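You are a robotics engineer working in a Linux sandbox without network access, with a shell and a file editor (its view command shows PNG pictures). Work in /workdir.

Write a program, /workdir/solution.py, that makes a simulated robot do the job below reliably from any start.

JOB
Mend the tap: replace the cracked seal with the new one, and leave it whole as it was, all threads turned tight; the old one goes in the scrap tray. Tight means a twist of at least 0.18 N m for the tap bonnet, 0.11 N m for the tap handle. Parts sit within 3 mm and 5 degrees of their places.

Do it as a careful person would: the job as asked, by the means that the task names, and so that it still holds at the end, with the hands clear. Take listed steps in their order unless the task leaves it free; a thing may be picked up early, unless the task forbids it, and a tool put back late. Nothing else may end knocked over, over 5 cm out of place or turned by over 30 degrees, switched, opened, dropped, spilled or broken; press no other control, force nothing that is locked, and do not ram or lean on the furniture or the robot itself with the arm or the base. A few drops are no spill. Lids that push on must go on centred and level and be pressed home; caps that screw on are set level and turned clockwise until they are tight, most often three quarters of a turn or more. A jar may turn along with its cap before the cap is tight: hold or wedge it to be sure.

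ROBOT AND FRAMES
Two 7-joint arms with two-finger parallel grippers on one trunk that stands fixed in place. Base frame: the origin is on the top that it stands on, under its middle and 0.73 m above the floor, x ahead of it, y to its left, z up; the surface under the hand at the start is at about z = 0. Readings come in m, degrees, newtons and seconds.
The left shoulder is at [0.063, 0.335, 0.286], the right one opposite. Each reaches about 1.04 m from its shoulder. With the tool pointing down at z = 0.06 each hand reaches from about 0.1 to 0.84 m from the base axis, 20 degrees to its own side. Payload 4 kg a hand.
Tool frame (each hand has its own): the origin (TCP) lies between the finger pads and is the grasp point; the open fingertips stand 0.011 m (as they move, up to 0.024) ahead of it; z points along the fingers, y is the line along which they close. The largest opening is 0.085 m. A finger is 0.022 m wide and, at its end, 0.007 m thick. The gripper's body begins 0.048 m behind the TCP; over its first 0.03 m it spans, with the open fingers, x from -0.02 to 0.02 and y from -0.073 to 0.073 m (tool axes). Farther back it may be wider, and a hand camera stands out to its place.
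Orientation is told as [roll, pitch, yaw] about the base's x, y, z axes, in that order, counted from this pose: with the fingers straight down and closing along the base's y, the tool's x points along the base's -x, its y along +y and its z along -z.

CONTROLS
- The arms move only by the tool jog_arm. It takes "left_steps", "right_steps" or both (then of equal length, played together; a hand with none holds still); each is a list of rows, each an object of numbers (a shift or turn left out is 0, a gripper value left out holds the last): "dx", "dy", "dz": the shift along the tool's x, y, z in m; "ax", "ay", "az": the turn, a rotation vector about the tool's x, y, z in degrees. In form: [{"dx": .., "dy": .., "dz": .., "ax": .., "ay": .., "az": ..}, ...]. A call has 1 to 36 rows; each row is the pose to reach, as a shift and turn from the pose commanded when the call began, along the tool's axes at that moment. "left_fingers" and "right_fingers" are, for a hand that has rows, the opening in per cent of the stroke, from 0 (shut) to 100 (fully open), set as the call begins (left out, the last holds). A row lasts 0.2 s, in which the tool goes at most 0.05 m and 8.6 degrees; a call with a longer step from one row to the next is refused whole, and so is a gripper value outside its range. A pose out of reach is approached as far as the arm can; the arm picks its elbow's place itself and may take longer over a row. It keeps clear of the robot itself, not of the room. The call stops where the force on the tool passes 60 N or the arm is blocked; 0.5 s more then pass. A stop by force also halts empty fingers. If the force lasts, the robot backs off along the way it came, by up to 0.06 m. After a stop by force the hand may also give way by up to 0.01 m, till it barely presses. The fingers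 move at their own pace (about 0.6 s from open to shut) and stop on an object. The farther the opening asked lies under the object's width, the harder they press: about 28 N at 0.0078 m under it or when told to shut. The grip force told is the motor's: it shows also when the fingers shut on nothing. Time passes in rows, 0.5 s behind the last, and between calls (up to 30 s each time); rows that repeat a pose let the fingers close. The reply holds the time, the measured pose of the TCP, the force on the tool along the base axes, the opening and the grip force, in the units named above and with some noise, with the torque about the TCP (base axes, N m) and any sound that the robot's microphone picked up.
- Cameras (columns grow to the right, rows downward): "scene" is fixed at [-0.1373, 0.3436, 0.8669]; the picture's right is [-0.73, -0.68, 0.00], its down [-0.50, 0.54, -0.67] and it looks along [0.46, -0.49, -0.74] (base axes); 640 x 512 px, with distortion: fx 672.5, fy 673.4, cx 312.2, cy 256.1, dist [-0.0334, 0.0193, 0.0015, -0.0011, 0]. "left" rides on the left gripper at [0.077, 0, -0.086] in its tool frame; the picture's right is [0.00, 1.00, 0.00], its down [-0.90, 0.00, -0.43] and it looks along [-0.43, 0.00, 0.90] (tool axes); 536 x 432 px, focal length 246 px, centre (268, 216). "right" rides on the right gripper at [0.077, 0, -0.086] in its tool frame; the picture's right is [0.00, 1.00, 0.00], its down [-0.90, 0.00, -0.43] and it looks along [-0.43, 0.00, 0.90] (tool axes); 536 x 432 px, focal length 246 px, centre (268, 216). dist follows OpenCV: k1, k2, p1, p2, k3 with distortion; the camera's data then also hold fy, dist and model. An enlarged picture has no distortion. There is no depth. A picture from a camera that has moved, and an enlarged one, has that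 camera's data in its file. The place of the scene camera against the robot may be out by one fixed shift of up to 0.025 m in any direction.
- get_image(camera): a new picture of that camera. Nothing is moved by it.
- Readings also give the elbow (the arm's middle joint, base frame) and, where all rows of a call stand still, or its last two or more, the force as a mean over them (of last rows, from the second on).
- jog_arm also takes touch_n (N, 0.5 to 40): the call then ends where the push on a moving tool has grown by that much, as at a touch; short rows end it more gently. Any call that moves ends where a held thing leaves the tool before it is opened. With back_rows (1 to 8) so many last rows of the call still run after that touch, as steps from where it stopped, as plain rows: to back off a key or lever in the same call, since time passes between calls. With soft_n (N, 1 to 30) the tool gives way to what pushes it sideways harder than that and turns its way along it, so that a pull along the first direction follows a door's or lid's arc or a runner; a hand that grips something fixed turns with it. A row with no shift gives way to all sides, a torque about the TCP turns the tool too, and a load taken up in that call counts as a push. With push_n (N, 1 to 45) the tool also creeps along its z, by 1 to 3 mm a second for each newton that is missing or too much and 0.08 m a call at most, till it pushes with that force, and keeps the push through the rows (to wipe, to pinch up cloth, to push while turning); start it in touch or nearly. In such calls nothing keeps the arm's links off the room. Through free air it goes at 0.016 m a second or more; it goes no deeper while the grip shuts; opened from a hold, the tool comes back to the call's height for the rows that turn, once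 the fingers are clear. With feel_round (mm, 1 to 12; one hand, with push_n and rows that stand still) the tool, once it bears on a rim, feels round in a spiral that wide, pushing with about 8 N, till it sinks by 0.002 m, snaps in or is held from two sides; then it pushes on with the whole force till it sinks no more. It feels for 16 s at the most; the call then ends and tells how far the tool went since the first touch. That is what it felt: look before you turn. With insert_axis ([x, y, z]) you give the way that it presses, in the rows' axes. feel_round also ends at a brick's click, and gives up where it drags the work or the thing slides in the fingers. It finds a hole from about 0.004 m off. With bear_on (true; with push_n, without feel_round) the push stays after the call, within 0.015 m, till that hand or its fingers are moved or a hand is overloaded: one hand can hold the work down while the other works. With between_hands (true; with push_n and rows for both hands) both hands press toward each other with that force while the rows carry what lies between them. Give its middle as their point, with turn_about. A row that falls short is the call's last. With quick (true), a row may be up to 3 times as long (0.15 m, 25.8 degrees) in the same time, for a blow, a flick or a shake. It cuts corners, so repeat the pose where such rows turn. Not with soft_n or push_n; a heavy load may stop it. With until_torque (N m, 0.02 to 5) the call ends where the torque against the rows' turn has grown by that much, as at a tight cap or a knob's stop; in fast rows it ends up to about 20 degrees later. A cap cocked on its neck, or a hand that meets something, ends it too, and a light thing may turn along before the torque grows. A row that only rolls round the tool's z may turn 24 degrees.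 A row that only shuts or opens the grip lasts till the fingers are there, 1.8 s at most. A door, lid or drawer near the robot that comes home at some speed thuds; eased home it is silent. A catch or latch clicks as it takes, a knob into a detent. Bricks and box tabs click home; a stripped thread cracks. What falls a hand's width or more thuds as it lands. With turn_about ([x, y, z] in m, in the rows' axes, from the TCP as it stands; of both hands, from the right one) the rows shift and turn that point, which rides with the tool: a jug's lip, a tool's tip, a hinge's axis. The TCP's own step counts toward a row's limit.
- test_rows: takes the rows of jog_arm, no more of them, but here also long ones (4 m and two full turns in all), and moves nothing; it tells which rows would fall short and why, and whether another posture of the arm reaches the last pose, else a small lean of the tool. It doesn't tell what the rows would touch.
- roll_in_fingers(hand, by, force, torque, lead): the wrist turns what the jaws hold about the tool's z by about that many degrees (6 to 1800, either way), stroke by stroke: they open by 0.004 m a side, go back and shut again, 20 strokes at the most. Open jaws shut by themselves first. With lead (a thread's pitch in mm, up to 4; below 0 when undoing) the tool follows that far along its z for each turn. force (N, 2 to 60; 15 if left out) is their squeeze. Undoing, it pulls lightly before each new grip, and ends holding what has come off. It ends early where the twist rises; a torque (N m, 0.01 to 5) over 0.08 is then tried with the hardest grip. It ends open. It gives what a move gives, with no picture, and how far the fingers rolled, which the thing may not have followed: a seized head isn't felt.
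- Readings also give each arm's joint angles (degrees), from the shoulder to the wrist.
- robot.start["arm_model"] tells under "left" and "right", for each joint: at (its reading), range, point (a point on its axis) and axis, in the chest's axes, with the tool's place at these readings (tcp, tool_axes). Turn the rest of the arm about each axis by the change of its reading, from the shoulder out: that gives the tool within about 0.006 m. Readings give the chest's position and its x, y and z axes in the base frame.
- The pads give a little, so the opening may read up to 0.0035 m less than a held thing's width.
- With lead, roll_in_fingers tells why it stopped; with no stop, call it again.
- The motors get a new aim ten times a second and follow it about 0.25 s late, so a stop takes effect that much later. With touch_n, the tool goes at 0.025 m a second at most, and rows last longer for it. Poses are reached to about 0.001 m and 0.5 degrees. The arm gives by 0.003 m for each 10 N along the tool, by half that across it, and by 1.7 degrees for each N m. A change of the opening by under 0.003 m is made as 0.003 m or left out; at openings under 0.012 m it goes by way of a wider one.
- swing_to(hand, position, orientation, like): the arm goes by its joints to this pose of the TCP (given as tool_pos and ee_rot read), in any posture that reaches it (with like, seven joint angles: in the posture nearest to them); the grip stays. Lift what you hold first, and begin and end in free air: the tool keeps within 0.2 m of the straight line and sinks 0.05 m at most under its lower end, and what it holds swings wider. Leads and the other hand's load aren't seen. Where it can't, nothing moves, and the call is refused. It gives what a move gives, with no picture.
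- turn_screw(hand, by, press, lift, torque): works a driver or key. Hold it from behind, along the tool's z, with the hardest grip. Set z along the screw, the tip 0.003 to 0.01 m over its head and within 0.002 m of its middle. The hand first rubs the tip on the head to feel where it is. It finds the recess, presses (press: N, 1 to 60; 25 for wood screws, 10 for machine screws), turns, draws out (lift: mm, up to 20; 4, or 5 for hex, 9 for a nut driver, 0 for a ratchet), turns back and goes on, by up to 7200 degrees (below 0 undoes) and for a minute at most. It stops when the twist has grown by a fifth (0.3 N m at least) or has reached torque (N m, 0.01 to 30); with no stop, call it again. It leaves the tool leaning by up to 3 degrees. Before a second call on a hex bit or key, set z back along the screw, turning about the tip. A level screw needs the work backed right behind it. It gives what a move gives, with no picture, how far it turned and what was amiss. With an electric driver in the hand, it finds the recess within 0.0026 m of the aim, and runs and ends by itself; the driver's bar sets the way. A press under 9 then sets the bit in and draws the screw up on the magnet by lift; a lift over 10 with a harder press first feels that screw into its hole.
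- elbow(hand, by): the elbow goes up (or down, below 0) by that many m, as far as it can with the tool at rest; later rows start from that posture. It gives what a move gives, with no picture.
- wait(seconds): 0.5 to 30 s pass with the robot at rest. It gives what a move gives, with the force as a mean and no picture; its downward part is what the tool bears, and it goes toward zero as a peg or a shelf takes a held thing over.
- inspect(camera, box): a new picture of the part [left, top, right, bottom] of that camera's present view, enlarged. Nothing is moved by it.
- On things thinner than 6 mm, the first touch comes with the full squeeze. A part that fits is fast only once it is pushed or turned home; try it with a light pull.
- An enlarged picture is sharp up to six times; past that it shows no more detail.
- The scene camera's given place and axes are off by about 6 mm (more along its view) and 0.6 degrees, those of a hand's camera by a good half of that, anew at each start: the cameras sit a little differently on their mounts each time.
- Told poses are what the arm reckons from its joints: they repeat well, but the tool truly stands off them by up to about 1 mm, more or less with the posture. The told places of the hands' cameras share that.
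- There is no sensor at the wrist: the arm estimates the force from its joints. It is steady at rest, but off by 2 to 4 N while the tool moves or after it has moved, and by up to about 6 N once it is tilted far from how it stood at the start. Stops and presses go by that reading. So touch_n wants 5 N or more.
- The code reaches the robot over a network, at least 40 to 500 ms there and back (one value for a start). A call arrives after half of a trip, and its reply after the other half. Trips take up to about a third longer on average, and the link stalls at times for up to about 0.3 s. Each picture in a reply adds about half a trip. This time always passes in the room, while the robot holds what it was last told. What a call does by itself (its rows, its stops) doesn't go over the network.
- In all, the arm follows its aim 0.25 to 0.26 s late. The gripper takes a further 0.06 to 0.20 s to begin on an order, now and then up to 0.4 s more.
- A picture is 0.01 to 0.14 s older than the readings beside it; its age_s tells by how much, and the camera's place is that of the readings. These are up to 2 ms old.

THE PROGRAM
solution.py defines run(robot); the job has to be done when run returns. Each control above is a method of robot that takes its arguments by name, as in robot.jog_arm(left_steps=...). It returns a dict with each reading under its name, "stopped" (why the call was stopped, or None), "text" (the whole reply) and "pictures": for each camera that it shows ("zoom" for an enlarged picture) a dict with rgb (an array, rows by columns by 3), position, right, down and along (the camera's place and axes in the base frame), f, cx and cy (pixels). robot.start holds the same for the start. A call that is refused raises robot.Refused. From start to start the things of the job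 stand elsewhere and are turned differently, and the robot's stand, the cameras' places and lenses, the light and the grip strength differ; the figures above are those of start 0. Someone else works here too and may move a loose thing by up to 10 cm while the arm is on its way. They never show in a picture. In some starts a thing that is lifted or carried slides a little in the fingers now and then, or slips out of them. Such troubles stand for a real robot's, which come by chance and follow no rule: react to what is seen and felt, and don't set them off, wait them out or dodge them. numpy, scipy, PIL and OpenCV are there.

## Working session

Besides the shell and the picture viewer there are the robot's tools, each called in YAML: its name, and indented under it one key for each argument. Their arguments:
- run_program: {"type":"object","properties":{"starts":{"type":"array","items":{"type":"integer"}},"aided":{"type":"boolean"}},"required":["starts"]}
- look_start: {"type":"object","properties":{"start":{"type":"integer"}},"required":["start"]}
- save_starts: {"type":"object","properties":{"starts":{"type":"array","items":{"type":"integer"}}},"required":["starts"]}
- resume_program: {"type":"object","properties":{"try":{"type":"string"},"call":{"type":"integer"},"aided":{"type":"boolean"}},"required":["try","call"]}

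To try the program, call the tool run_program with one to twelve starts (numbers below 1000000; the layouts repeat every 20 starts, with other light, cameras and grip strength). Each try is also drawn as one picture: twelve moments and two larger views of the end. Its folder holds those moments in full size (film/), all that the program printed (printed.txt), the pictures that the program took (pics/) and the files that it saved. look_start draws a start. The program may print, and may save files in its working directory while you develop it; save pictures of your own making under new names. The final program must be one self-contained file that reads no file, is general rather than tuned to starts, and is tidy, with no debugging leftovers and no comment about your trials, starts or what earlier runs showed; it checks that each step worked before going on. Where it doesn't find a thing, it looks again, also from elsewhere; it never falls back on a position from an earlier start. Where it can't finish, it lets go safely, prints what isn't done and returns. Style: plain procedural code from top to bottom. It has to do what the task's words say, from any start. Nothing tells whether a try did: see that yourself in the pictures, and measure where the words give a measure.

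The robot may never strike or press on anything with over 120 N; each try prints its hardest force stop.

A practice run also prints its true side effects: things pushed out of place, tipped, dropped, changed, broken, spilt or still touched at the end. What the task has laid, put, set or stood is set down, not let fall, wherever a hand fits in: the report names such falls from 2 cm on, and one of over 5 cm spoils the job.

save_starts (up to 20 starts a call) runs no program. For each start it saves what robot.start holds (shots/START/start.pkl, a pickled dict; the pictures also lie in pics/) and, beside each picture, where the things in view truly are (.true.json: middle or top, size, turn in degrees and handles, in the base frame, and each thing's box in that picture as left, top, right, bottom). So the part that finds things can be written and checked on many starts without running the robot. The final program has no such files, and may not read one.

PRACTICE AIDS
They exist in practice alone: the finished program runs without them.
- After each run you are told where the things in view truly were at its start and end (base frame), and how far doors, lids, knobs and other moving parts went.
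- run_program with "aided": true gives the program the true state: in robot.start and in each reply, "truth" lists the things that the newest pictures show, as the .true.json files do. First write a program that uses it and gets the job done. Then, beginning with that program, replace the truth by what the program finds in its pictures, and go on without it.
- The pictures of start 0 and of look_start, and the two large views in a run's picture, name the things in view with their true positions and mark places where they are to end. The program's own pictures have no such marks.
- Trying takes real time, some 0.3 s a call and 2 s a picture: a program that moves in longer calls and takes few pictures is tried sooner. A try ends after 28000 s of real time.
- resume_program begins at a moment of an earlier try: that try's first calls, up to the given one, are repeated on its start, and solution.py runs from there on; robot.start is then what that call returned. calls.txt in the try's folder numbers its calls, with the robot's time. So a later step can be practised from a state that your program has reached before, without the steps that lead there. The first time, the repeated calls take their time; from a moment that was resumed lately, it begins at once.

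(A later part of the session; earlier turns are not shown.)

```bash
cd /workdir/w && sed -n 420,860p ../solution.py
```

```text
def spot_blue(pic, printed):
    """Middle of the bluest seal-sized patch that is no print on the leaflet, or None."""
    colour, seen = plan_view(pic, 0.008)
    blue = colour[..., 2] - colour[..., 1]
    found = [b for b in blobs(seen & WORK_AREA & ~printed & ~ROBOT_CELLS & (blue > 0.48), 6e-5) if b.sum() * CELL ** 2 < 9e-4]
    return CELLS[max(found, key=lambda b: blue[b].max())].mean(0) + 0.0055 * UP if found else None


def plate_edges(place):
    """The top edges of the tap's base plate; the place is that of the tap's upright axis."""
    front, back, side, z = -0.0206, 0.1002, 0.0701, 0.0047
    edges = [line((front, -0.025, z), (front, -0.065, z), 8), line((front, 0.065, z), (front, 0.025, z), 8),
             line((-0.015, -side, z), (0.095, -side, z), 18), line((0.095, side, z), (-0.015, side, z), 18),
             line((back, -0.066, z), (back, -0.048, z), 5), line((back, 0.048, z), (back, 0.066, z), 5)]
    (points, tangents), turn = joined(edges), turned(place[2] * UP)
    return points @ turn.T + [place[0], place[1], 0], tangents @ turn.T


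def fit_plate(pic, place, reaches):
    match = 0.0
    for reach in reaches:
        place, match = fit_edges(pic, lambda p: in_pixels(pic, *plate_edges(p)), place, place,
                                 np.array([0.01, 0.01, 0.1]), reach)
    return place, match


def spot_tap(pic, printed):
    """Place (x, y, heading) of the tap, from its grey plate and the handle over it, or None."""
    colour, seen = plan_view(pic, 0.005)
    grey = seen & WORK_AREA & ~printed & ~ROBOT_CELLS & (colour[..., 2] - colour[..., 0] > 0.38)
    share = cv2.filter2D(grey.astype(np.float32), -1, disc(0.06) / disc(0.06).sum())
    if share.max() < 0.4:
        return None
    middle = CELLS[share > 0.9 * share.max()].mean(0)
    trials = []
    for heading in np.radians(np.arange(-180, 180, 5)):
        place = np.r_[middle[:2] - 0.04 * np.array([np.cos(heading), np.sin(heading)]), heading]
        shift, score = best_shift(pic, *plate_edges(place), grid(0.003, 0.03, 0.03, 0), 1.5)
        place[:2] += shift[:2]
        handle = outline(pic, HANDLE, np.r_[place[:2], HANDLE['seat']], UP)
        trials.append((score + best_shift(pic, *handle, grid(0.002, 0.004, 0.004, 0), 1.5)[1], place))
    place, match = fit_plate(pic, max(trials, key=lambda t: t[0])[1], (3, 2))
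    return place if match > 0.55 else None


def clutter_cells(pic):
    """Cells that show something other than bare table, and the cells seen."""
    colour, seen = plan_view(pic)
    smooth = cv2.medianBlur(colour, 5)
    odd = (smooth[..., 2] - smooth[..., 0] > 0.24) | (abs(smooth[..., 0] - smooth[..., 1]) > 0.2) | (smooth[..., 0] < -0.55)
    slope = np.hypot(*np.gradient(smooth[..., 0] + 0.5 * (smooth[..., 0] - smooth[..., 2])))
    return (odd | (slope > 0.045)) & shrunk(seen, 0.006), shrunk(seen, 0.006)


def far_edge(pics):
    """How far ahead the table ends, as seen in these pictures; the wall stands behind it."""
    views = [plan_view(pic) for pic in pics]
    bare = sum((seen & (abs(colour).max(2) < 0.5)).sum(1) for colour, seen in views)
    share = bare / np.maximum(sum(seen.sum(1) for _, seen in views), 50)
    return CELLS[(share < 0.25) & (CELLS[:, 0, 0] > 0.5), 0, 0].min(initial=CELLS[-1, 0, 0])


def behind_parts(pic, parts):
    """The cells that these parts (part, centre, axis) hide in a picture."""
    cells = np.zeros(CELLS.shape[:2], bool)
    for part, centre, axis in parts:
        for k in np.linspace(-0.4, 0.4, 5):
            ray = centre + k * part['height'] * axis - pic['position']
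            stretch = (0.01 - pic['position'][2]) / ray[2]
            cells |= round_cells(pic['position'] + stretch * ray, stretch * part['width'] / 2 + 0.005)
    return cells


def novelty(pics, earlier, known):
    """For each cell, how much it looks like a small thing that is neither in the earlier pictures nor a known part."""
    total, views = 0.0, 0.0
    for pic in pics:
        alike = min(earlier, key=lambda old: np.linalg.norm(old['position'] - pic['position']))
        (now, seen), (before, seen_before) = plan_view(pic, 0.01), plan_view(alike, 0.01)
        change = np.maximum(cv2.erode(before, disc(0.002)) - now, now - cv2.dilate(before, disc(0.002))).max(2)
        seen &= seen_before & ~behind_parts(pic, known)
        total, views = total + np.clip(change / 0.4, 0, 1) * seen, views + seen
    mean = (total / np.maximum(views, 1.5)).astype(np.float32)
    near, around = (cv2.filter2D(mean, -1, disc(radius) / disc(radius).sum()) for radius in (0.012, 0.045))
    return near - around


def peaks(worth, count, apart):
    """The places of the highest values on the map, at least that far apart."""
    worth, places = worth.copy(), []
    for _ in range(count):
        places.append(CELLS[np.unravel_index(worth.argmax(), worth.shape)].copy())
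        worth[round_cells(places[-1], apart)] = -np.inf
    return places




# ---------------------------------------------------------------- moving an arm

def axes_of(pose):
    return Rotation.from_euler('xyz', pose[3:], degrees=True).as_matrix() @ np.diag([-1.0, 1.0, -1.0])


def raised(pose, by):
    return pose + [0, 0, by, 0, 0, 0]


def backed(pose, by):
    """The pose drawn back along the fingers."""
    return np.r_[pose[:3] - by * axes_of(pose)[:, 2], pose[3:]]


def reading(hand, name):
    return np.array(state['readings'][f'{hand}_{name}'])


def measured(hand):
    return np.r_[reading(hand, 'tool_pos'), reading(hand, 'ee_rot')]


def rows_to(hand, poses):
    start = state['aim'][hand]
    axes, rows = axes_of(start), []
    for pose in poses:
        turn = Rotation.from_matrix(axes.T @ axes_of(pose)).as_rotvec(degrees=True)
        rows.append(dict(zip(('dx', 'dy', 'dz', 'ax', 'ay', 'az'), map(float, np.r_[(pose - start)[:3] @ axes, turn]))))
    return {f'{hand}_steps': rows}


def jog(hand, poses, opening=None, bound=False, **options):
    """Play these poses as rows; True unless the call was stopped. bound: the tool holds on to something fixed."""
    if opening is not None:
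        options[f'{hand}_fingers'] = float(np.clip(opening / 0.085 * 100, 0, 100))
    state['readings'] = state['robot'].jog_arm(**rows_to(hand, poses), **options)
    stopped, miss = state['readings']['stopped'], measured(hand) - poses[-1]
    if stopped or np.linalg.norm(miss[:3]) > (0.006 if bound else 0.0015) or max(abs(miss[3:])) > 3:
        state['aim'][hand] = measured(hand)
    else:
        state['aim'][hand] = poses[-1] + (0 if bound else 0.25) * miss
    if state['held'] and reading(state['hand'], 'finger_force') < 1.5:
        part, state['held'] = state['held'][0], None
        world['last seen'][part['name']] = measured(state['hand'])[:3]
        raise Setback(f"the {part['name']} has slipped out of the fingers")
    return not stopped


def straight(start, end, pace=0.04, turn=7.5):
    angle = np.linalg.norm(end[3:] - start[3:])
    count = int(max(1, np.ceil(np.linalg.norm(end[:3] - start[:3]) / pace), np.ceil(angle / turn)))
    return list(np.linspace(start, end, count + 1)[1:])


def path_by(corners, pace=0.04):
    return [pose for a, b in zip(corners, corners[1:]) if max(abs(a - b)) > 1e-6 for pose in straight(a, b, pace)]


def glide(hand, poses, opening=None, **options):
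    """Play a path of any length; True unless it was stopped. A leaning hand draws the elbow down, so lift it often."""
    start = state['aim'][hand]
    leaning = max(abs(start[4]), abs(poses[-1][4])) > 25 and 'touch_n' not in options
    chunk = 4 if leaning else 18 if abs(poses[-1][5] - start[5]) > 150 else 32
    for k in range(0, len(poses), chunk):
        rows = straight(state['aim'][hand], poses[k], 0.045, 8) + poses[k + 1:k + chunk]
        if not jog(hand, rows, opening if k == 0 else None, **options):
            return False
        if leaning and reading(hand, 'elbow')[2] < min(0.48, arm_points(hand, state['aim'][hand])[0][2] - 0.02):
            state['readings'] = state['robot'].elbow(hand=hand, by=0.2)
    return True


def feel_to(hand, pose, force=9, pace=0.005):
    """Go slowly toward a pose; True if nothing was touched on the way."""
    return glide(hand, straight(state['aim'][hand], pose, pace), touch_n=force)


def is_at(hand, pose):
    miss = measured(hand) - pose
    return np.linalg.norm(miss[:3]) < 0.003 and max(abs(miss[3:])) < 2


def go(hand, *waypoints, opening=None):
    """Go through free air by these poses and make sure of the last one; one that is out of reach is skipped."""
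    for tries in range(1, 5):
        whole = glide(hand, path_by([state['aim'][hand], *waypoints]) + [waypoints[-1]], opening)
        if is_at(hand, waypoints[-1]):
            return
        if not whole:
            break
        nearest = np.argmin(np.linalg.norm((np.array(waypoints) - measured(hand)) / [1, 1, 1, 500, 500, 500], axis=1))
        waypoints = waypoints[nearest + tries:] or waypoints[-1:]
    raise Setback(f'the {hand} arm did not get to where it was sent')


def set_fingers(hand, opening):
    jog(hand, [state['aim'][hand]], opening, bound=True)


# ---------------------------------------------------------------- room for the hand

def same_place(a, b):
    return b is not None and np.linalg.norm(a[:2] - b[:2]) < 0.009


def height_map(without=None):
    """How high things stand on each cell of the table, leaving out the stud and the parts at one place."""
    heights = np.maximum(world['clutter'], world['leaflet'])
    tap, tray = world['tap'], world['tray']
    layers = [(box_cells(tap, -0.021, 0.1, 0.07), 0.0047), (box_cells(tap, -0.06, 0.115, 0.014), 0.075),
              (box_cells(tap, 0.045, 0.07, 0.028), 0.085), (box_cells(tap, 0.066, 0.078, 0.045), 0.106),
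              (box_cells(tray, -0.066, 0.066, 0.051) & ~box_cells(tray, -0.062, 0.062, 0.047), 0.026),
              (box_cells(tray, -0.066, 0.066, 0.051), TRAY_FLOOR), (MAST_CELLS, 0.108), (ARM_CELLS, 0.34)]
    if not same_place(tap, without):
        layers.append((round_cells(tap, 0.017), STUD_TOP))
    for part, centre, axis in world['parts'].values():
        if not same_place(centre, without):
            layers += [(round_cells(centre + k * part['height'] * axis, part['width'] / 2),
                        centre[2] + resting_height(part, -axis)) for k in (-0.35, 0, 0.35)]
    for cells, height in layers:
        heights[cells] = np.maximum(heights[cells], height)
    return heights


def obstacles(without=None):
    """The tops of the things that stand on the table, as a thinned list of points."""
    heights = cv2.dilate(height_map(without), np.ones((3, 3), np.uint8))[1::3, 1::3]
    return (CELLS[1::3, 1::3] + heights[..., None] * UP)[heights > 0.006]


def hand_balls(opening):
    """The hand as balls (x, y, z, radius) in tool axes."""
    balls = [(0, 0, z, 0.047) for z in (-0.11, -0.16, -0.21, -0.26, -0.31)]
    for side in (1, -1):
        pad = opening / 2 + 0.004
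        balls += [(x, side * pad, z, 0.005) for x in (-0.007, 0.007) for z in (0.019, 0.005)]
        balls += [(0, side * (pad + 0.009), -0.008, 0.015), (0, side * (pad / 2 + 0.031), -0.035, 0.018),
                  (0, side * 0.044, -0.068, 0.024), (0.085, side * 0.01, -0.097, 0.028)]
    return np.array(balls)


def placed(balls, pose):
    return np.c_[pose[:3] + balls[:, :3] @ axes_of(pose).T, balls[:, 3]]


def clearance(balls, tops):
    """The least gap between these balls and the things on the table, up to 0.05."""
    near = tops[np.linalg.norm(tops[:, :2] - balls[:, :2].mean(0), axis=1) < 0.28]
    gaps = balls[:, None, :3] - near
    gaps[..., 2] = np.maximum(gaps[..., 2], 0)
    return min(0.05, (np.linalg.norm(gaps, axis=2) - balls[:, 3:]).min(initial=1))


def arm_points(hand, pose):
    """Elbow and wrist of an arm that holds this pose with its elbow up."""
    wrist = pose[:3] - 0.3125 * axes_of(pose)[:, 2]
    out = wrist - SHOULDER * [1, SIDE[hand], 1]
    reach = np.linalg.norm(out)
    slope = np.arcsin(out[2] / reach) - np.arccos(np.clip((reach ** 2 - 0.0783) / (0.6286 * reach), -1, 1))
    return wrist - 0.3143 * (np.cos(slope) * unit(out * [1, 1, 0]) + np.sin(slope) * UP), wrist


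def wrist_reach(hand, pose):
    return np.linalg.norm(arm_points(hand, pose)[1] - SHOULDER * [1, SIDE[hand], 1])


def bearing(hand, place):
    """The yaw at which the hand's camera would point at its own shoulder: the wrist's end of travel."""
    return np.degrees(np.arctan2(place[1] - SIDE[hand] * SHOULDER[1], place[0] - SHOULDER[0]))


def easy_yaw(hand, place, wish=0.0):
    return np.clip(wish, *np.sort(bearing(hand, place) + SIDE[hand] * np.array([50, 250])))


def strain(hand, pose):
    """How awkward a pose is for this arm: under 1 is comfortable."""
    axes, (elbow, wrist) = axes_of(pose), arm_points(hand, pose)
    reach, camera = wrist_reach(hand, pose), pose[:3] + axes @ [0.085, 0, -0.097]
    cramped = max(0, 0.29 - reach) + max(0, reach - 0.68) + 10 * max(0, 0.04 - camera[2])
    cramped += max(0, 0.15 - np.linalg.norm((camera - SHOULDER * [1, -SIDE[hand], 1])[:2]))
    cramped += 2 * max(0, min(-pose[0], 0.05 - SIDE[hand] * pose[1]))  # across and behind the trunk
    bend = np.degrees(np.arccos(axes[:, 2] @ unit(wrist - elbow)))
    twisted = abs(pose[5] - easy_yaw(hand, wrist, pose[5])) / 2 + max(0, bend - 105)
    return (cramped / 0.016) ** 2 + (twisted / 5) ** 2 + (pose[4] / 22) ** 2 + abs(pose[5]) / 150


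def awkwardness(hand, pose, opening, tops):
    """The arm's strain at a pose, plus how hemmed in the hand is there."""
    cost, balls = strain(hand, pose), placed(hand_balls(opening), pose)
    forearm = np.c_[np.linspace(*arm_points(hand, pose), 5), np.full(5, 0.07)]
    before = placed(hand_balls(opening), backed(pose, 0.05))
    if (cost > TOO_AWKWARD or max(np.r_[balls, before, forearm] @ [1, 0, 0, 1]) > world['wall']
            or clearance(before, tops) < 0.006 or clearance(forearm, tops[tops[:, 2] < 0.3]) < 0):
        return np.inf
    crowding = ((0.05 - clearance(balls, tops)) / 0.036) ** 8
    return cost + 30 * crowding / (30 + crowding)


def round_the_robot(a, b, depth=2):
    """The waypoints that it takes between two poses to pass in front of the trunk and the arms' bases."""
    for post, berth in POSTS if depth else ():
        out = np.linspace(a, b, 21)[:, :2] - post
        radii = np.linalg.norm(out, axis=1)
        if radii.min() < min(berth, radii[0], radii[-1]) - 0.015:
            angle = np.arctan2(out[[0, -1], 1], out[[0, -1], 0]).mean()
            via = np.r_[post + (berth + 0.02) * np.array([np.cos(angle), np.sin(angle)]), (a + b)[2:] / 2]
            return round_the_robot(a, via, depth - 1) + [via] + round_the_robot(via, b, depth - 1)
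    return []


def upright(pose):
    """The pose with little lean left, unless it is so near the robot that it needs its lean."""
    near = any(np.linalg.norm(pose[:2] - post) < berth - 0.04 for post, berth in POSTS)
    return pose if near else np.r_[pose[:4], np.clip(pose[4], -12, 12), pose[5]]


def off_other_arm(hand, pose):
    """The pose, drawn out into the open if it is too near the other arm's base for the hand to turn there."""
    near = np.linalg.norm(pose[:2] - SHOULDER[:2] * [1, -SIDE[hand]]) < 0.17
    return pose + near * np.array([0.06, 0.06 * SIDE[hand], 0, 0, 0, 0])


def drawn_in(hand, pose):
    """The pose, moved toward the shoulder if it is at the end of the arm's reach."""
    out = unit((pose[:3] - SHOULDER * [1, SIDE[hand], 1]) * [1, 1, 0])
    return pose - np.r_[1.2 * max(0, wrist_reach(hand, pose) - 0.71) * out, 0, 0, 0]


def room_at(hand, pose, balls, tops):
    """How far a hand is from the things on the table, from grazing the table, and from its own shoulder."""
    balls = placed(balls, pose)
    return min(clearance(balls, tops), min(balls[:, 2] - balls[:, 3]) + 0.01, wrist_reach(hand, pose) - 0.235)


def route(hand, goal):
    """Waypoints to a pose: up as far as needed, across with the hand nearly upright, and straight down.

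    A held part is taken round a tall thing rather than high over it.
    """
    start, balls, tops = state['aim'][hand], hand_balls(float(reading(hand, 'width'))), obstacles()
    if state['held']:
        part, centre, axis = state['held']
        balls = np.vstack([balls] + [[*(centre + axis * k * part['height'] / 2), part['width'] / 2] for k in (-0.7, 0.7)])
    if np.linalg.norm((goal - start)[:2]) < 0.012 and max(abs(goal - start)[3:]) < 12:
        return [goal]
    tops, options = tops[tops[:, 2] < 0.3], []
    aside = np.r_[unit(np.cross((goal - start)[:3] + [1e-6, 0, 0], UP)), 0, 0, 0]
    for level in np.arange(min(start[2], goal[2]), 0.37, 0.02).tolist() + [0.37]:
        ends = [raised(pose, max(0, level - pose[2])) for pose in (start, goal)]
        first, last = (drawn_in(hand, off_other_arm(hand, upright(end))) for end in ends)
        bends = [(first + last) / 2 + by * aside for by in (0.06, -0.06, 0.12, -0.12) if state['held'] and level > 0.2]
        bends = [[bend] for bend in bends if bend[0] > 0.15 and strain(hand, bend) < 5
                 and not round_the_robot(first, bend) + round_the_robot(bend, last)]
        for via in [round_the_robot(first, last)] + bends:
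            corners = [ends[0], first, *via, last, ends[1]]
            gap = min(room_at(hand, pose, balls, tops) for pose in corners[:1] + path_by(corners, 0.02))
            if gap > 0.022:
                return corners + [goal]
            options.append((gap, -level, corners))
    return max(options, key=lambda option: option[:2])[2] + [goal]


def travel(hand, goal, opening=None):
    go(hand, *route(hand, goal), opening=opening)


def park(hand):
    """Take an arm to its own side, with the elbow straight up; one that has wound itself up gets there by its joints."""
    robot, pose = state['robot'], np.array([0.28, 0.55 * SIDE[hand], 0.42, 0, 0, 100 * SIDE[hand]])
    if not is_at(hand, pose):
        try:
            travel(hand, pose)
        except Setback:
            go(hand, raised(state['aim'][hand], max(0, 0.3 - state['aim'][hand][2])))
    if not is_at(hand, pose) or reading(hand, 'elbow')[2] < 0.69:
        try:
            state['readings'] = robot.swing_to(hand=hand, position=pose[:3].tolist(), orientation=pose[3:].tolist(),
                                               like=PARKED)
        except robot.Refused:
            state['readings'] = robot.elbow(hand=hand, by=0.2)
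        state['aim'][hand] = measured(hand)


def work_with(hand):
    """Make this the working hand, with the other one out of its way."""
    park('left' if hand == 'right' else 'right')
    state['hand'] = hand


def working_hand_first():
    return sorted(SIDE, key=lambda hand: hand != state['hand'])


def first_in_reach(options):
    """Hand and last pose of the least costly of the options (cost, hand, poses) that its arm can follow."""
    for cost, hand, poses in sorted(options, key=lambda option: option[0])[:40]:
        if cost < np.inf:
            work_with(hand)
            way = route(hand, poses[0])  # its first rise does no harm by falling short
            text = state['robot'].test_rows(**rows_to(hand, (way[1:] or way) + poses[1:]))['text']
            if 'fall short' not in text:
                return hand, poses[-1]
            state['failed'].append((hand, poses[-1]))
    raise Setback('neither arm has a clear way to the place')


def hover(hands, place, height, yaw, opening, leans=(0,)):
    """Bring one of these hands over a place on the table, pointing at it and turned about so; gives the hand."""
    tops, options = obstacles(), []
    for turn in YAWS:
        for lean in leans:
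            for higher in (0, 0.06):
                pose = backed(np.r_[place[:2], 0, 0, lean, turn], height + higher)
                options += [(awkwardness(hand, pose, opening, tops) + abs(turn - yaw) / 40 + abs(lean) / 10
                             + 50 * higher + 2 * (hand != state['hand']), hand, [pose]) for hand in hands]
    hand, pose = first_in_reach(options)
    travel(hand, pose, opening)
    return hand


# ---------------------------------------------------------------- looking

def with_tool(hand, pic):
    """The picture with its tool's pose, and with the camera at one and the same place on that tool."""
    pose = measured(hand)
    origin, axes = pose[:3], axes_of(pose)
    eye = state['eye'].setdefault(hand, (pic['position'] - origin) @ axes)
    pic = dict(pic, position=origin + axes @ eye, tool=(origin, axes), opening=float(reading(hand, 'width')))
    return remounted(pic, state['mount'][hand])


def wide_view(hand):
    pic = with_tool(hand, state['robot'].get_image(camera=hand)['pictures'][hand])
    origin, axes = pic['tool']
    state['camera'][hand] = dict(pic, position=(pic['position'] - origin) @ axes,
                                 **{name: pic[name] @ axes for name in ('right', 'down', 'along')})
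    return pic


def close_view(hand, centre, radius):
```

```bash
cd /workdir/w && sed -n 860,1260p ../solution.py
```

```text
def close_view(hand, centre, radius):
    """An enlarged picture of a ball of that radius round a point."""
    camera, pose = state['camera'][hand], measured(hand)
    point = (centre - pose[:3]) @ axes_of(pose)
    size = np.array(camera['rgb'].shape[1::-1])
    share = np.clip(2 * camera['f'] * radius / max((point - camera['position']) @ camera['along'], 0.01) / size[1], 0.18, 1)
    corner = np.clip(project(camera, point) - share * size / 2, 0, (1 - share) * size)
    box = [int(v) for v in (*corner, *np.minimum(corner + share * size, size))]
    return with_tool(hand, state['robot'].inspect(camera=hand, box=box)['pictures']['zoom'])


def calibrate(hand):
    """Find the true place of a hand's camera, with the table for a background to the fingers."""
    for yaw in (0, 60, -60, 120, -120):
        hover([hand], (max(world['tap'][0], 0.27), world['tap'][1]), 0.27, yaw, 0.05)
        wide_view(hand)
        pose = measured(hand)
        mount, match = fit_mount(close_view(hand, pose[:3] - 0.004 * axes_of(pose)[:, 2], 0.033))
        if match > 0.8:
            state['mount'][hand] = mount
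            return
    raise Setback(f'the {hand} camera gives no clear picture of its fingers')


def view_of(hand, part, centre, margin):
    return close_view(hand, centre, np.hypot(part['height'], part['width']) / 2 + margin + 0.004)


def see_part(hand, part, centre, axis, radius):
    """Note and give the centre and axis of a part that should be within this radius of that centre."""
    centre, axis, match = find_near(view_of(hand, part, centre, radius), part, [(centre, axis)], radius)
    if match < 0.45:
        world['parts'].pop(part['name'], None)
        raise Setback(f"the {part['name']} is not where it should be")
    world['parts'][part['name']] = (part, centre, axis)
    world['last seen'][part['name']] = centre
    return centre, axis


def height_on_stud(hand, part, rise, least_match):
    """How far over its seat the part is seen on the stud, up to about `rise`; None if it is not seen there."""
    seat = on_stud(part['seat'])
    centre, _, match = find_on_stud(view_of(hand, part, seat + rise / 2 * UP, rise / 2 + 0.004), part, seat, rise)
    if match < least_match:
        return None
    world['parts'][part['name']] = (part, on_stud(max(centre[2], seat[2])), UP)
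    return centre[2] - seat[2]


def see_held(hand):
    """Measure how the held part sits in the fingers; True if it sits as it was thought to."""
    part, centre, axis = state['held']
    seen, along, match = find_in_fingers(view_of(hand, part, held_centre(measured(hand)), 0.004), part, centre, axis)
    seen[1] = 0  # the jaws centre what they hold
    if match > 0.45:
        state['held'] = (part, seen, along)
    return match <= 0.45 or np.linalg.norm(seen - centre) < 0.001 and along @ axis > np.cos(np.radians(2))


# ---------------------------------------------------------------- finding things

def overlook(hand, y, lean):
    """A picture down on the table from high above; more lean looks nearer to the robot."""
    pose = np.array([0.39 - 0.0016 * lean, y, 0.42 - 0.0015 * lean, 0, lean, easy_yaw(hand, (0.36, y)) / 3])
    start = state['aim'][hand]
    waypoints = route(hand, pose) if world else [raised(start, max(0, 0.38 - start[2])), pose]
    glide(hand, path_by([start, *waypoints]) + [pose], None if state['held'] else 0.06)
    return wide_view(hand)


def views():
    """Rounds of four pictures that cover the table, each round from other places."""
    for middle in (0.05, -0.04, 0.14):
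        yield [overlook(hand, middle + 0.2 * SIDE[hand], lean) for lean in (24, 0) for hand in working_hand_first()]


def views_behind():
    """Two pictures of the table round the trunk and behind the arms' bases, which hide it from the front."""
    pics = []
    for hand in working_hand_first():
        work_with(hand)
        travel(hand, np.array([0.2, 0.1 * SIDE[hand], 0.38, 0, 24, 0]), 0.06)
        pics.append(wide_view(hand))
    return pics


def survey():
    """Map the table with both hand cameras."""
    tap = tray = seal = None
    for pics in views():
        leaflet = leaflet_cells(pics[0]) | leaflet_cells(pics[2])
        for pic in pics:
            printed = leaflet_cells(pic) | leaflet
            tap = spot_tap(pic, printed) if tap is None else tap
            tray = spot_tray(pic) if tray is None else tray
            seal = spot_blue(pic, printed) if seal is None else seal
        if tap is not None and tray is not None and seal is not None:
            world.update({'tap': tap, 'tray': tray, 'leaflet': leaflet_heights(leaflet), 'wall': far_edge(pics),
                          'last seen': {}, 'thread hand': 'right' if tap[1] > 0 else 'left'})
            world['parts'] = {part['name']: (part, on_stud(part['seat']), UP) for part in PARTS}
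            world['parts']['new seal'] = (NEW_SEAL, seal, UP)
            world['first views'], world['first places'] = pics, list(world['parts'].values())
            map_clutter(pics)
            return
    raise Setback('the tap, the scrap tray or the new seal is not to be seen')


def map_clutter(pics):
    """Mark what stands on the table besides the things that are known by name; the larger, the higher."""
    cells = [clutter_cells(pic) for pic in pics]
    looks = sum(seen for _, seen in cells)
    odd = 2 * sum(grown(odd, 0.008) & seen for odd, seen in cells) > looks
    world['clutter'] = np.zeros(odd.shape)
    for blob in blobs(odd & ~grown(height_map() > 0, 0.016), 0.0006):
        area = hull(blob).sum() * CELL ** 2
        world['clutter'][hull(blob) if area < 0.015 else blob] = 0.034 if area < 0.012 else 0.06
    world['clutter'][looks == 0] = 0.034


def study_tap(hand):
    """Take the tap's exact place, as this arm reckons it."""
    x, y, heading = world['tap']
    for yaw in (0, 60, -60):
        hover([hand], (x, y), 0.27, np.degrees(heading) + yaw, 0.05)
        pic = close_view(hand, np.array([x + 0.04 * np.cos(heading), y + 0.04 * np.sin(heading), 0]), 0.1)
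        trials = [world['tap'] + [0, 0, turn] for turn in np.radians(np.arange(-6, 7, 1.5))]
        shifts = [best_shift(pic, *plate_edges(place), grid(0.001, 0.012, 0.012, 0), 2) for place in trials]
        best = int(np.argmax([score for _, score in shifts]))
        place, match = fit_plate(pic, trials[best] + shifts[best][0], (4, 2, 2))
        if match > 0.5:
            world['tap'] = place
            world['parts'].update({part['name']: (part, on_stud(part['seat']), UP) for part in PARTS[:3]})
            return
    raise Setback('there is no clear picture of the tap')


def find_tray():
    for pics in views():
        for pic in pics:
            if (tray := spot_tray(pic)) is not None:
                world['tray'] = tray
                return
    raise Setback('the scrap tray is not to be seen')


def on_table(points):
    return (points[..., 0] > -0.15) & (points[..., 0] < world['wall']) & (abs(points[..., 1] - 0.02) < 0.56)


def resting_fits(pic, part, place):
    """The best fit near a place for each way that a part can rest, and the best of them propped up on something."""
    floor = height_map()[round_cells(place, 0.01)].min(initial=1)
    floor *= floor < 0.006
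    fits = [find_near(pic, part, [(np.r_[place[:2], floor + resting_height(part, axis)], axis) for axis in axes], 0.03)
            for axes in resting_axes(part)]
    best = max(fits, key=lambda fit: fit[2])
    propped = find_near(pic, part, [best[:2]], 0.003, leeway=0.005)
    return [fit for fit in fits + [propped] * bool(propped[2] > best[2] + 0.1) if fit[2] > 0.45 and on_table(fit[0])]


def identify(part, place, yaw):
    """Look closely at a place from three sides; True if they agree that the part rests there, whichever way up."""
    pics, fits = [], []
    for turn in (0, 60, 120):
        try:
            hand = hover(SIDE, place, 0.13, (yaw + turn) * SIDE[state['hand']], 0.06, leans=(0, -25, 25))
        except Setback:
            park(state['hand'])
            continue
        pics.append(view_of(hand, part, place * [1, 1, 0] + 0.015 * UP, 0.03))
        fits += [fit for fit in resting_fits(pics[-1], part, place)
                 if all(np.linalg.norm(fit[0] - other) > 0.012 for _, other, _ in world['parts'].values())]
        if not fits:
            break
    if not fits:
        return False
    matches = [np.mean([find_near(pic, part, [fit[:2]], 0.001)[2] for pic in pics]) for fit in fits]
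    one_sided = np.ptp([pic['position'] for pic in pics], axis=0).max() < 0.03
    if max(matches) < (0.72 if one_sided else 0.53):
        return False
    centre, axis, _ = fits[np.argmax(matches)]
    world['parts'][part['name']] = (part, centre, np.sign(axis[2]) * UP if abs(axis[2]) > 0.995 else axis)
    return True


def seen_on_stud(part, least_match):
    hand = hover([world['thread hand']], world['tap'], max(0.16, part['seat'] + 0.08), 0, 0.05)
    return height_on_stud(hand, part, STUD_TOP + part['height'] / 2 - part['seat'], least_match) is not None


def look_for(part):
    """Find a part that has fallen or been moved: on the stud, or wherever the table looks different."""
    last = world['last seen'].get(part['name'], world['tap'])
    near_stud = np.linalg.norm(last[:2] - world['tap'][:2]) < 0.05
    if near_stud and seen_on_stud(part, 0.7):
        return
    for yaw, pics in zip((0, 30, -30), views()):
        world['tray'] = next((tray for tray in map(spot_tray, pics) if tray is not None), world['tray'])
        known = list(world['parts'].values()) + world['first places']
        open_table = (world['leaflet'] < 0.06) & ~ROBOT_CELLS & on_table(CELLS)
        worth = novelty(pics + views_behind(), world['first views'], known) * open_table
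        places = peaks(worth / (1 + distances(last) / 0.3), 4, 0.03) + [last]
        blue = [spot_blue(pic, world['leaflet'] > 0) for pic in pics[:2] if part is NEW_SEAL]
        if any(identify(part, place, yaw) for place in blue + places if place is not None):
            return
    if not seen_on_stud(part, 0.55):
        raise Setback(f"the {part['name']} is not to be found")


def free_spots(hands):
    """Bare places on the table near the tap that these hands get at with ease, the best first."""
    bare = (height_map() == 0) & WORK_AREA & on_table(CELLS)
    room = cv2.distanceTransform(bare.astype(np.uint8), cv2.DIST_L2, 5) * CELL
    worth = 6 * np.minimum(room, 0.085) - distances(world['tap']) - 3 * np.maximum(0, 0.16 - CELLS[..., 0])
    for hand in SIDE:
        out = distances(SHOULDER * [1, SIDE[hand], 1])
        worth -= 5 * np.maximum(0, abs(out - 0.46) - 0.16 if hand in hands else 0.19 - out)
    return peaks(np.where(room > 0.035, worth, -np.inf), 6, 0.05)


# ---------------------------------------------------------------- taking and setting down

def on_stud(height):
    return np.r_[world['tap'][:2], height]


def is_on_stud(part):
    known = world['parts'].get(part['name'])
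    return known is not None and same_place(known[1], world['tap']) and known[1][2] > 0.07


def open_for(part):
    return part['width'] + 0.013


def shut_on(hand, part):
    set_fingers(hand, part['shut'])
    if reading(hand, 'finger_force') < 1.5 or abs(reading(hand, 'width') - part['width'] + 0.001) > 0.0035:
        set_fingers(hand, open_for(part))
        world['parts'].pop(part['name'], None)
        raise Setback(f"the {part['name']} is not between the fingers")


def note_held(hand, part, centre, axis):
    pose = measured(hand)
    axes = axes_of(pose)
    state['held'] = (part, ((centre - pose[:3]) @ axes) * [1, 0, 1], in_tool(part, axis, pose))
    del world['parts'][part['name']]


def held_centre(pose):
    return pose[:3] + axes_of(pose) @ state['held'][1]


def release(hand, axis=UP):
    part, centre = state['held'][0], held_centre(measured(hand))
    state['held'], world['parts'][part['name']] = None, (part, centre, axis)
    world['last seen'][part['name']] = centre
    set_fingers(hand, open_for(part))


def in_tool(part, axis, pose):
    """A part's axis in the tool's axes; of a seal's two ends, the one toward the hand counts as its top."""
    axis = axis @ axes_of(pose)
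    return -axis if axis[2] > 0 and not part['turns'] else axis


def righting_lean(axis):
    """The lean that brings a held part upright, from its axis in the tool's axes."""
    return np.degrees(np.arctan2(axis[0], -axis[2]))


def over_floor(pose, floor):
    """The pose, raised where needed to keep the fingertips off the floor."""
    lean = np.radians(pose[4])
    return raised(pose, max(0, floor + 0.024 * np.cos(lean) + 0.011 * abs(np.sin(lean)) - pose[2]))


def grasp_pose(part, centre, axis, yaw, lean=0.0):
    pose = np.r_[centre + part['grip'] * axis, 0, lean, yaw]
    pose[:3] -= part['depth'] * axes_of(pose)[:, 2]
    return over_floor(pose, max(0, centre[2] - resting_height(part, axis)) + 0.0022)


def carry_pose(centre, yaw, tipped=0.0):
    """The pose that has the held part's centre there, and its axis upright or tipped by so many degrees."""
    _, offset, axis = state['held']
    pose = np.array([0, 0, 0, 0, righting_lean(axis) + tipped, yaw])
    pose[:3] = centre - axes_of(pose) @ offset
    return pose


def yaws_for(axis):
    """The yaws that put the line of the jaws across a part's axis."""
    heading = np.degrees(np.arctan2(axis[1], axis[0]))
    return YAWS if abs(axis[2]) > 0.99 else [yaw for yaw in (heading - 180, heading, heading + 180) if abs(yaw) < 165]


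def failures(hand, pose):
    """How often a pose like this one was out of reach or gave no hold."""
    return sum(hand == other and all(abs(pose - tried) < [0.03, 0.03, 0.015, 90, 15, 20])
               for other, tried in state['failed'])


def grips(part, centre, axis, tops):
    """The ways to take a part, as (cost, hand, pose, the lean that would then bring it upright)."""
    poses = [grasp_pose(part, centre, axis, yaw, lean) for yaw in yaws_for(axis) for lean in LEANS]
    return [(awkwardness(hand, pose, open_for(part), tops) + 70 * failures(hand, pose), hand, pose,
             righting_lean(in_tool(part, axis, pose))) for hand in SIDE for pose in poses]


def can_lean(lean):
    return LEANS[0] - 3 < lean < LEANS[-1] + 5


def detour(lean):
    """The cost of first setting down a part that is held so: upright if the hand can lean that far, else lying."""
    return 15 + (lean / 22) ** 2 if can_lean(lean) else 60 if can_lean(lean + 90) or can_lean(lean - 90) else np.inf


def clear_of_stud(part, height):
    """How far a part with its centre at this height has to rise to be well above the stud."""
    return STUD_TOP + 0.012 + part['height'] / 2 - height


def reach_round(part, onward):
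    """Bring an open hand round a part and give the hand, or None if there is no room for the fingers."""
    _, centre, axis = world['parts'][part['name']]
    options = [(cost + min(onward(hand, lean), detour(lean)), hand, [backed(pose, 0.05), pose])
               for cost, hand, pose, lean in grips(part, centre, axis, obstacles(centre)) if cost < np.inf]
    if not any(option[0] < np.inf for option in options):
        return None
    hand, pose = first_in_reach(options)
    state['failed'].append((hand, pose))
    travel(hand, backed(pose, 0.05), open_for(part))
    for radius in (0.012, 0.004):
        centre, axis = see_part(hand, part, centre, axis, radius)
        pose = grasp_pose(part, centre, axis, min(yaws_for(axis), key=lambda yaw: abs(yaw - pose[5])), pose[4])
        go(hand, backed(pose, (pose - state['aim'][hand])[:3] @ axes_of(pose)[:, 2]))
        if not feel_to(hand, pose) and not is_at(hand, pose):
            free_the_hand()
            return None
    return hand


def press_on(part, top):
    """Set the shut fingertips on this point of a part's top; gives the hand."""
    tops = obstacles(world['parts'][part['name']][1])
    poses = [over_floor(backed(np.r_[top, 0, lean, yaw], 0.024), top[2] - 0.002) for yaw in YAWS for lean in LEANS[:-2]]
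    hand, pose = first_in_reach([(awkwardness(hand, pose, 0, tops), hand, [backed(pose, 0.05), pose])
                                 for hand in SIDE for pose in poses])
    travel(hand, backed(pose, 0.05), 0)
    feel_to(hand, backed(pose, -0.003), force=6, pace=0.003)
    return hand


def drag_clear(part):
    """Draw a part that is hemmed in out into the open: a lying handle by its foot, else under the fingertips."""
    _, centre, axis = world['parts'][part['name']]
    crowd = cv2.GaussianBlur((height_map(centre) > 0.006).astype(np.float32), (0, 0), 0.02 / CELL)
    if is_on_stud(part) or crowd[round_cells(centre, 0.003)].max(initial=0) < 0.02:
        return
    goal = peaks(np.where(round_cells(centre, 0.035), -crowd, -np.inf), 1, 0)[0]
    way = np.r_[(goal - centre)[:2], 0, 0, 0, 0]
    if part is HANDLE and abs(axis[2]) < 0.5 and (hand := reach_round(HANDLE_FOOT, lambda hand, lean: 0)):
        shut_on(hand, HANDLE_FOOT)
        feel_to(hand, state['aim'][hand] + way)
    else:
        hand = press_on(part, centre + 0.1 * way[:3] + resting_height(part, -axis) * UP)
        jog(hand, straight(state['aim'][hand], state['aim'][hand] + way, 0.003), bound=True, push_n=7)
    del world['parts'][part['name']]
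    world['last seen'][part['name']] = goal


def pick_up(part, onward):
    """Take a part that is not screwed on; onward(hand, lean) is the cost of going on with it so. Gives the hand."""
    world['last seen'][part['name']] = world['parts'][part['name']][1]
    hand = reach_round(part, onward)
    if not hand:
        drag_clear(part)
        raise Setback(f"the fingers do not get round the {part['name']}")
    (_, centre, axis), pose = world['parts'][part['name']], state['aim'][hand]
    away = raised(pose, clear_of_stud(part, centre[2])) if is_on_stud(part) else backed(pose, 0.04)
    shut_on(hand, part)
    note_held(hand, part, centre, axis)
    if not feel_to(hand, away, force=12):
        release(hand, axis)
        raise Setback(f"the {part['name']} does not come away")
    state['failed'].pop()
    return hand


def fetch(part, onward):
    """Get a part into a hand that can go on with it, by way of the table where it has to be righted or passed on."""
    for _ in range(5):
        hand = unscrew(part) if part['turns'] and is_on_stud(part) else pick_up(part, onward)
        see_held(hand)
        if onward(hand, righting_lean(state['held'][2])) < 15:
            return hand
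        put_aside(hand, min(SIDE, key=lambda other: onward(other, 0)))
    raise Setback(f"there is no good hold on the {part['name']}")
```

```bash
cd /workdir/w && sed -n 1260,1616p ../solution.py
```

```text
    raise Setback(f"there is no good hold on the {part['name']}")


def bring_over(hand, centre, lift, yaw, tipped=0.0):
    """Carry the held part to that much above a place, minding how it sits in the fingers."""
    travel(hand, raised(carry_pose(centre, yaw, tipped), lift))
    for _ in range(3):
        as_thought = see_held(hand)
        if not can_lean(righting_lean(state['held'][2]) + tipped):
            raise Setback('the part has swung too far in the fingers')
        go(hand, raised(carry_pose(centre, yaw, tipped), lift))
        if as_thought:
            break


def lower_to(hand, pose, force=6):
    """Lower the held part till it bears on something; gives how far over the pose. A seal is too soft to be felt."""
    feel_to(hand, raised(pose, -0.005 if state['held'][0]['turns'] else -0.001), force, pace=0.003)
    return measured(hand)[2] - pose[2]


def set_down(hand, centre, yaw, tipped, floor):
    """Lower the held part to a floor, let go and see it rest there; gives its centre."""
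    part = state['held'][0]
    pose = over_floor(carry_pose(centre, yaw, tipped), floor)
    axis = axes_of(pose) @ state['held'][2]
    if lower_to(hand, pose) > 0.003:
        world['clutter'][round_cells(centre, 0.01)] = 0.01
        raise Setback(f"the {part['name']} does not get down to its place")
    release(hand, axis)
    go(hand, raised(state['aim'][hand], 0.05))
    axis = max(sum(resting_axes(part), []), key=lambda rest: rest @ axis if part['turns'] else abs(rest @ axis))
    return see_part(hand, part, np.r_[centre[:2], floor + resting_height(part, axis)], axis, 0.008)[0]


def put_aside(hand, next_hand):
    """Stand the held part on a bare place of the table, or else lay it so that the next grip can right it."""
    (part, _, held_axis), tops, options = state['held'], obstacles(), []
    lean = righting_lean(held_axis)
    tipped = 0 if can_lean(lean) else -90 * np.sign(lean)
    for rank, spot in enumerate(free_spots({hand, next_hand})):
        for yaw in YAWS:
            axis = axes_of([0, 0, 0, 0, lean + tipped, yaw]) @ held_axis
            centre = spot + resting_height(part, axis) * UP
            pose = over_floor(carry_pose(centre, yaw, tipped), 0)
            cost = rank + awkwardness(hand, pose, open_for(part), tops)
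            if tipped and cost < np.inf:
                cost += min(grip[0] + detour(grip[3]) for grip in grips(part, centre, axis, tops))
            options.append((cost, hand, [raised(pose, 0.04), pose]))
    _, pose = first_in_reach(options)
    centre = np.r_[held_centre(pose)[:2], resting_height(part, axes_of(pose) @ held_axis)]
    bring_over(hand, centre, 0.04, pose[5], tipped)
    set_down(hand, centre, pose[5], tipped, 0.0)


# ---------------------------------------------------------------- the stud and its threads

def stud_pose(part, height, yaw):
    return grasp_pose(part, on_stud(height), UP, yaw)


def stroke_yaws(hand, part):
    """The least and the greatest yaw of a stroke of the wrist on the tap."""
    tops, options = obstacles(world['tap']), []
    for low in range(-150, 151 - STROKE, 10):
        sweep = [stud_pose(part, part['seat'], low + turn) for turn in range(0, STROKE + 1, 30)]
        cost = max(awkwardness(hand, pose, open_for(part), tops) for pose in sweep)
        options.append((cost, hand, [raised(sweep[0], 0.07)] + sweep))
    high = first_in_reach(options)[1][5]
    return high - STROKE, high


def centre_on_stud(hand):
    """Shut jaws centre themselves on a part on the stud, which tells the axis's place along their line."""
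    pose = measured(hand)
    across = axes_of(pose)[:2, 1]
    world['tap'][:2] += 0.6 * across * ((pose[:2] - world['tap'][:2]) @ across)


def stroke(hand, start, end, pull=0.0, opening=None, rate=24, **options):
    """Turn the tool on the stud's axis from one pose to the other, and pull upward if asked; True unless stopped."""
    path = [state['aim'][hand], start] + straight(start, end, turn=rate) + [raised(end, pull)] * 2 * (pull > 0)
    return jog(hand, path, opening, bound=True, **options)


def unscrew(part):
    """Turn a part off its thread stroke by stroke, with a light pull after each, and lift it off; gives the hand."""
    hand = world['thread hand']
    low, high = stroke_yaws(hand, part)
    height, lead = world['parts'][part['name']][1][2], part['pitch'] * STROKE / 360
    travel(hand, raised(stud_pose(part, height, low), max(clear_of_stud(part, height), 0.045)), open_for(part))
    if not feel_to(hand, stud_pose(part, height, low)):
        raise Setback(f"the fingers do not get round the {part['name']}")
    for _ in range((part['turns'] + 3) * 360 // STROKE):
        shut_on(hand, part)
        centre_on_stud(hand)
        end = stud_pose(part, height + lead, high)
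        stroke(hand, stud_pose(part, height, low), end, pull=0.003)
        height = min(height + lead, part['seat'] + part['turns'] * part['pitch'] + 0.002)
        if measured(hand)[2] > end[2] + 0.0018:
            note_held(hand, part, on_stud(height + 0.0025), UP)
            if feel_to(hand, raised(state['aim'][hand], clear_of_stud(part, height + 0.003)), force=12):
                return hand
            state['held'] = None
        else:
            centre_on_stud(hand)
        world['parts'][part['name']] = (part, on_stud(height), UP)
        stroke(hand, stud_pose(part, height, high), stud_pose(part, height, low), opening=open_for(part))
    raise Setback(f"the {part['name']} does not come off its thread")


def feel_for_stud(hand, pose):
    """Feel round with a part that has met the stud's top, unless it only brushed it; True if it sinks to the pose."""
    if abs(lower_to(hand, pose)) < 0.003:
        return True
    found = not jog(hand, [state['aim'][hand]] * 2, bound=True, push_n=8, feel_round=4)
    state['aim'][hand] = measured(hand) - np.r_[SIDE_GIVE * reading(hand, 'ft_force')[:2] * (not found), 0, 0, 0, 0]
    is_down = abs(measured(hand)[2] - pose[2]) < 0.003
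    if found and is_down:
        world['tap'][:2] = held_centre(measured(hand))[:2]
    return is_down


def put_on_stud(part, yaws):
    """Fetch a part and lower it over the stud, to its seat or to the start of its thread; gives the hand."""
    centre = on_stud(part['seat'] + part['turns'] * part['pitch'])
    lift = clear_of_stud(part, centre[2])

    def onward(hand, lean):
        fit = hand == world['thread hand'] and abs(lean) < (12 if part['turns'] else 22)
        return (lean / 10) ** 2 if fit else np.inf

    hand = fetch(part, onward)
    tops, poses = obstacles(centre), [carry_pose(centre, yaw) for yaw in yaws]
    options = [(awkwardness(hand, pose, open_for(part), tops), hand, [raised(pose, lift), pose]) for pose in poses]
    yaw = first_in_reach(options)[1][5]
    for _ in range(4):
        bring_over(hand, centre, lift, yaw)
        pose = carry_pose(centre, yaw)
        short = lower_to(hand, pose)
        if 0.003 < short < lift - 0.02:
            short = lower_to(hand, pose, 12)
        if abs(short) < 0.003 or short > 0 and part['turns'] and feel_for_stud(hand, pose):
            return hand
        go(hand, raised(pose, lift))
    raise Setback(f"the {part['name']} does not go onto the stud")


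def twist_at_rest(hand):
    state['readings'] = state['robot'].wait(seconds=0.5)
    return reading(hand, 'ft_torque')[2]


def tighten(hand, part, yaw):
    """Turn on a little at a time; True if letting go then takes the twist of a tight thread off the wrist.

    The torque reading drifts while the arm moves, and slipping pads carry less between the bonnet's ribs.
    """
    for turn in (50, 9, 9, 9, 9, 9, 9):
        shut_on(hand, part)
        stroke(hand, stud_pose(part, part['seat'], yaw), stud_pose(part, part['seat'], yaw - turn), rate=5)
        held, yaw = twist_at_rest(hand), yaw - turn
        set_fingers(hand, open_for(part))
        if held - twist_at_rest(hand) > TIGHT:
            return True
    return False


def screw_on(hand, low, high):
    """Screw the held part down from the start of its thread: all its turns, and on till it has twice proved tight."""
    part = state['held'][0]
    lead, rest = part['pitch'] * STROKE / 360, held_centre(measured(hand))[2] - 0.0005
    jog(hand, [carry_pose(on_stud(rest - lead * k / 16), high - STROKE * k / 16) for k in range(17)], bound=True)
    release(hand)
    to_go, proofs = 360 * part['turns'] - STROKE, 0
    go(hand, stud_pose(part, part['seat'] + part['pitch'] * to_go / 360, low))
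    for _ in range((part['turns'] + 4) * 360 // STROKE):
        height = part['seat'] + part['pitch'] * max(to_go, 0) / 360
        stroke(hand, stud_pose(part, height, measured(hand)[5]), stud_pose(part, height, high), opening=open_for(part))
        if to_go > 15:
            shut_on(hand, part)
            centre_on_stud(hand)
            end = stud_pose(part, max(height - lead, part['seat']), low)
            if stroke(hand, stud_pose(part, height, high), end, rate=20, until_torque=0.33):
                centre_on_stud(hand)
            to_go -= high - measured(hand)[5]
        elif tighten(hand, part, high):
            proofs += 1
            if proofs == 2:
                return
    raise Setback(f"the {part['name']} does not get tight")


def check_seated(hand, part):
    """Lift the open hand and see that the part sits at its proper height."""
    go(hand, raised(state['aim'][hand], 0.055))
    for turn in (0, -45 * np.sign(state['aim'][hand][5] or 1)):
        go(hand, state['aim'][hand] + [0, 0, 0, 0, 0, turn])
        height = height_on_stud(hand, part, 0.008, 0.55)
        if height is not None and height < 0.0025:
            return
    if height is None:
        del world['parts'][part['name']]
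    raise Setback(f"the {part['name']} is not at its seat")


# ---------------------------------------------------------------- the steps of the job

def get_ready():
    """Map the table roughly, find the cameras' true places, and map it again with them."""
    state['mount'] = {hand: np.zeros(6) for hand in SIDE}
    survey()
    for hand in SIDE:
        calibrate(hand)
    park('right')
    survey()
    world['first views'] += views_behind()
    map_clutter(world['first views'])
    study_tap(world['thread hand'])


def take_off(part):
    if is_on_stud(part):
        hand = unscrew(part)
        put_aside(hand, hand)


def in_tray(hand, place):
    """Whether the tray's red floor is seen all round this place."""
    ring = round_cells(place, 0.032) & ~round_cells(place, 0.02)
    red, seen = red_cells(wide_view(hand), TRAY_FLOOR)
    return red[ring].sum() > 0.7 * max(seen[ring].sum(), 0.4 * ring.sum())


def lies_in_tray(part):
    known, floor = world['parts'].get(part['name']), box_cells(world['tray'], -0.057, 0.057, 0.042)
    return known is not None and known[1][2] < 0.02 and floor[round_cells(known[1], 0.002)].any()


def lay_in_tray(hand, part):
    """Set the held part down in or near the tray's middle, wherever the tray now stands."""
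    for looks in range(3):
        middle, tops, options = np.r_[world['tray'][:2], TRAY_FLOOR + part['height'] / 2], obstacles(), []
        for shift in grid(0.015, 0.015, 0.015, 0):
            for tipped in (0, 10, -10, 20, -20):
                poses = [over_floor(carry_pose(middle + shift, yaw, tipped), TRAY_FLOOR) for yaw in YAWS]
                options += [(awkwardness(hand, pose, open_for(part), tops) + abs(tipped) / 5 + 600 * np.linalg.norm(shift),
                             hand, [raised(pose, 0.08), pose]) for pose in poses if can_lean(pose[4])]
        _, pose = first_in_reach(options)
        travel(hand, raised(pose, 0.08))
        see_held(hand)
        axis = state['held'][2]
        centre = np.r_[held_centre(pose)[:2], TRAY_FLOOR + resting_height(part, axes_of(pose) @ axis)]
        if in_tray(hand, centre) or looks == 2:
            break
        find_tray()
    if not in_tray(hand, set_down(hand, centre, pose[5], pose[4] - righting_lean(axis), TRAY_FLOOR)):
        find_tray()
        if not lies_in_tray(part):
            raise Setback(f"the {part['name']} lies beside the scrap tray")


def tray_strain(hand, lean):
    """How awkward it is for a hand that leans so to get into the tray, and how often it has fallen short there."""
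    tried = sum(hand == other and np.linalg.norm(pose[:2] - world['tray'][:2]) < 0.04 for other, pose in state['failed'])
    return min(strain(hand, np.r_[world['tray'][:2], 0.03, 0, lean, yaw]) for yaw in YAWS) + min(tried / 2, 8)


def scrap(part):
    strains = {hand: np.array([tray_strain(hand, lean) for lean in LEANS]) for hand in SIDE}

    def onward(hand, lean):
        tipped = abs(np.array(LEANS) - lean)
        return min((strains[hand] + tipped / 5)[tipped < 22]) if can_lean(lean) else np.inf

    try:
        hand = fetch(part, onward)
    except Setback:
        if not lies_in_tray(part):
            raise
    else:
        lay_in_tray(hand, part)


def slip_on(part):
    hand = put_on_stud(part, YAWS)
    release(hand)
    check_seated(hand, part)


def put_back(part):
    low, high = stroke_yaws(world['thread hand'], part)
    hand = put_on_stud(part, [high])
    screw_on(hand, low, high)
    check_seated(hand, part)


def free_the_hand():
    """Take the working hand up and out of things, and set down what it holds, to be looked at afresh."""
    hand = state['hand']
    if not state['held'] and reading(hand, 'finger_force') > 1.5:
        set_fingers(hand, reading(hand, 'width') + 0.013)
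    by = np.clip(0.25 - state['aim'][hand][2], 0, 0.06)
    feel_to(hand, (raised if state['held'] else backed)(state['aim'][hand], by), force=15)
    if state['held']:
        part = state['held'][0]
        feel_to(hand, off_other_arm(hand, state['aim'][hand]), force=15)
        see_held(hand)
        put_aside(hand, hand)
        del world['parts'][part['name']]


def attempt(step, *parts):
    """Do a step; after a setback find its part again and start it over. True if it got done."""
    for setbacks in range(10):
        try:
            for part in parts:
                if setbacks:
                    free_the_hand()
                if setbacks > 1:
                    park(state['hand'])
                if part['name'] not in world['parts']:
                    look_for(part)
            step(*parts)
            return True
        except (Setback, ValueError, state['robot'].Refused) as problem:
            print(f'Setback: {problem}.')
    return False


def withdraw():
    free_the_hand()
    for hand in working_hand_first():
        park(hand)


def run(robot):
    world.clear()
    state.update(robot=robot, readings=robot.wait(seconds=0.5), held=None, hand='right', eye={}, camera={}, failed=[])
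    state['aim'] = {hand: measured(hand) for hand in SIDE}
    steps = [('find the things', get_ready), ('take off the handle', take_off, HANDLE),
             ('take off the bonnet', take_off, BONNET), ('scrap the cracked seal', scrap, OLD_SEAL),
             ('fit the new seal', slip_on, NEW_SEAL), ('screw on the bonnet', put_back, BONNET),
             ('screw on the handle', put_back, HANDLE)]
    undone, blocked = [], False
    for name, step, *parts in steps:
        if blocked or not attempt(step, *parts):
            undone.append(name)
            # A cracked seal that has rolled out of reach is no reason to leave the tap in pieces.
            blocked = blocked or step is not scrap or state['held'] or is_on_stud(OLD_SEAL)
    print('Not done: ' + ', '.join(undone) + '.' if undone else 'The tap is mended.')
    for _ in range(3 * bool(world)):
        try:
            withdraw()
            break
        except (Setback, ValueError, robot.Refused) as problem:
            print(f'Setback while withdrawing: {problem}.')
```

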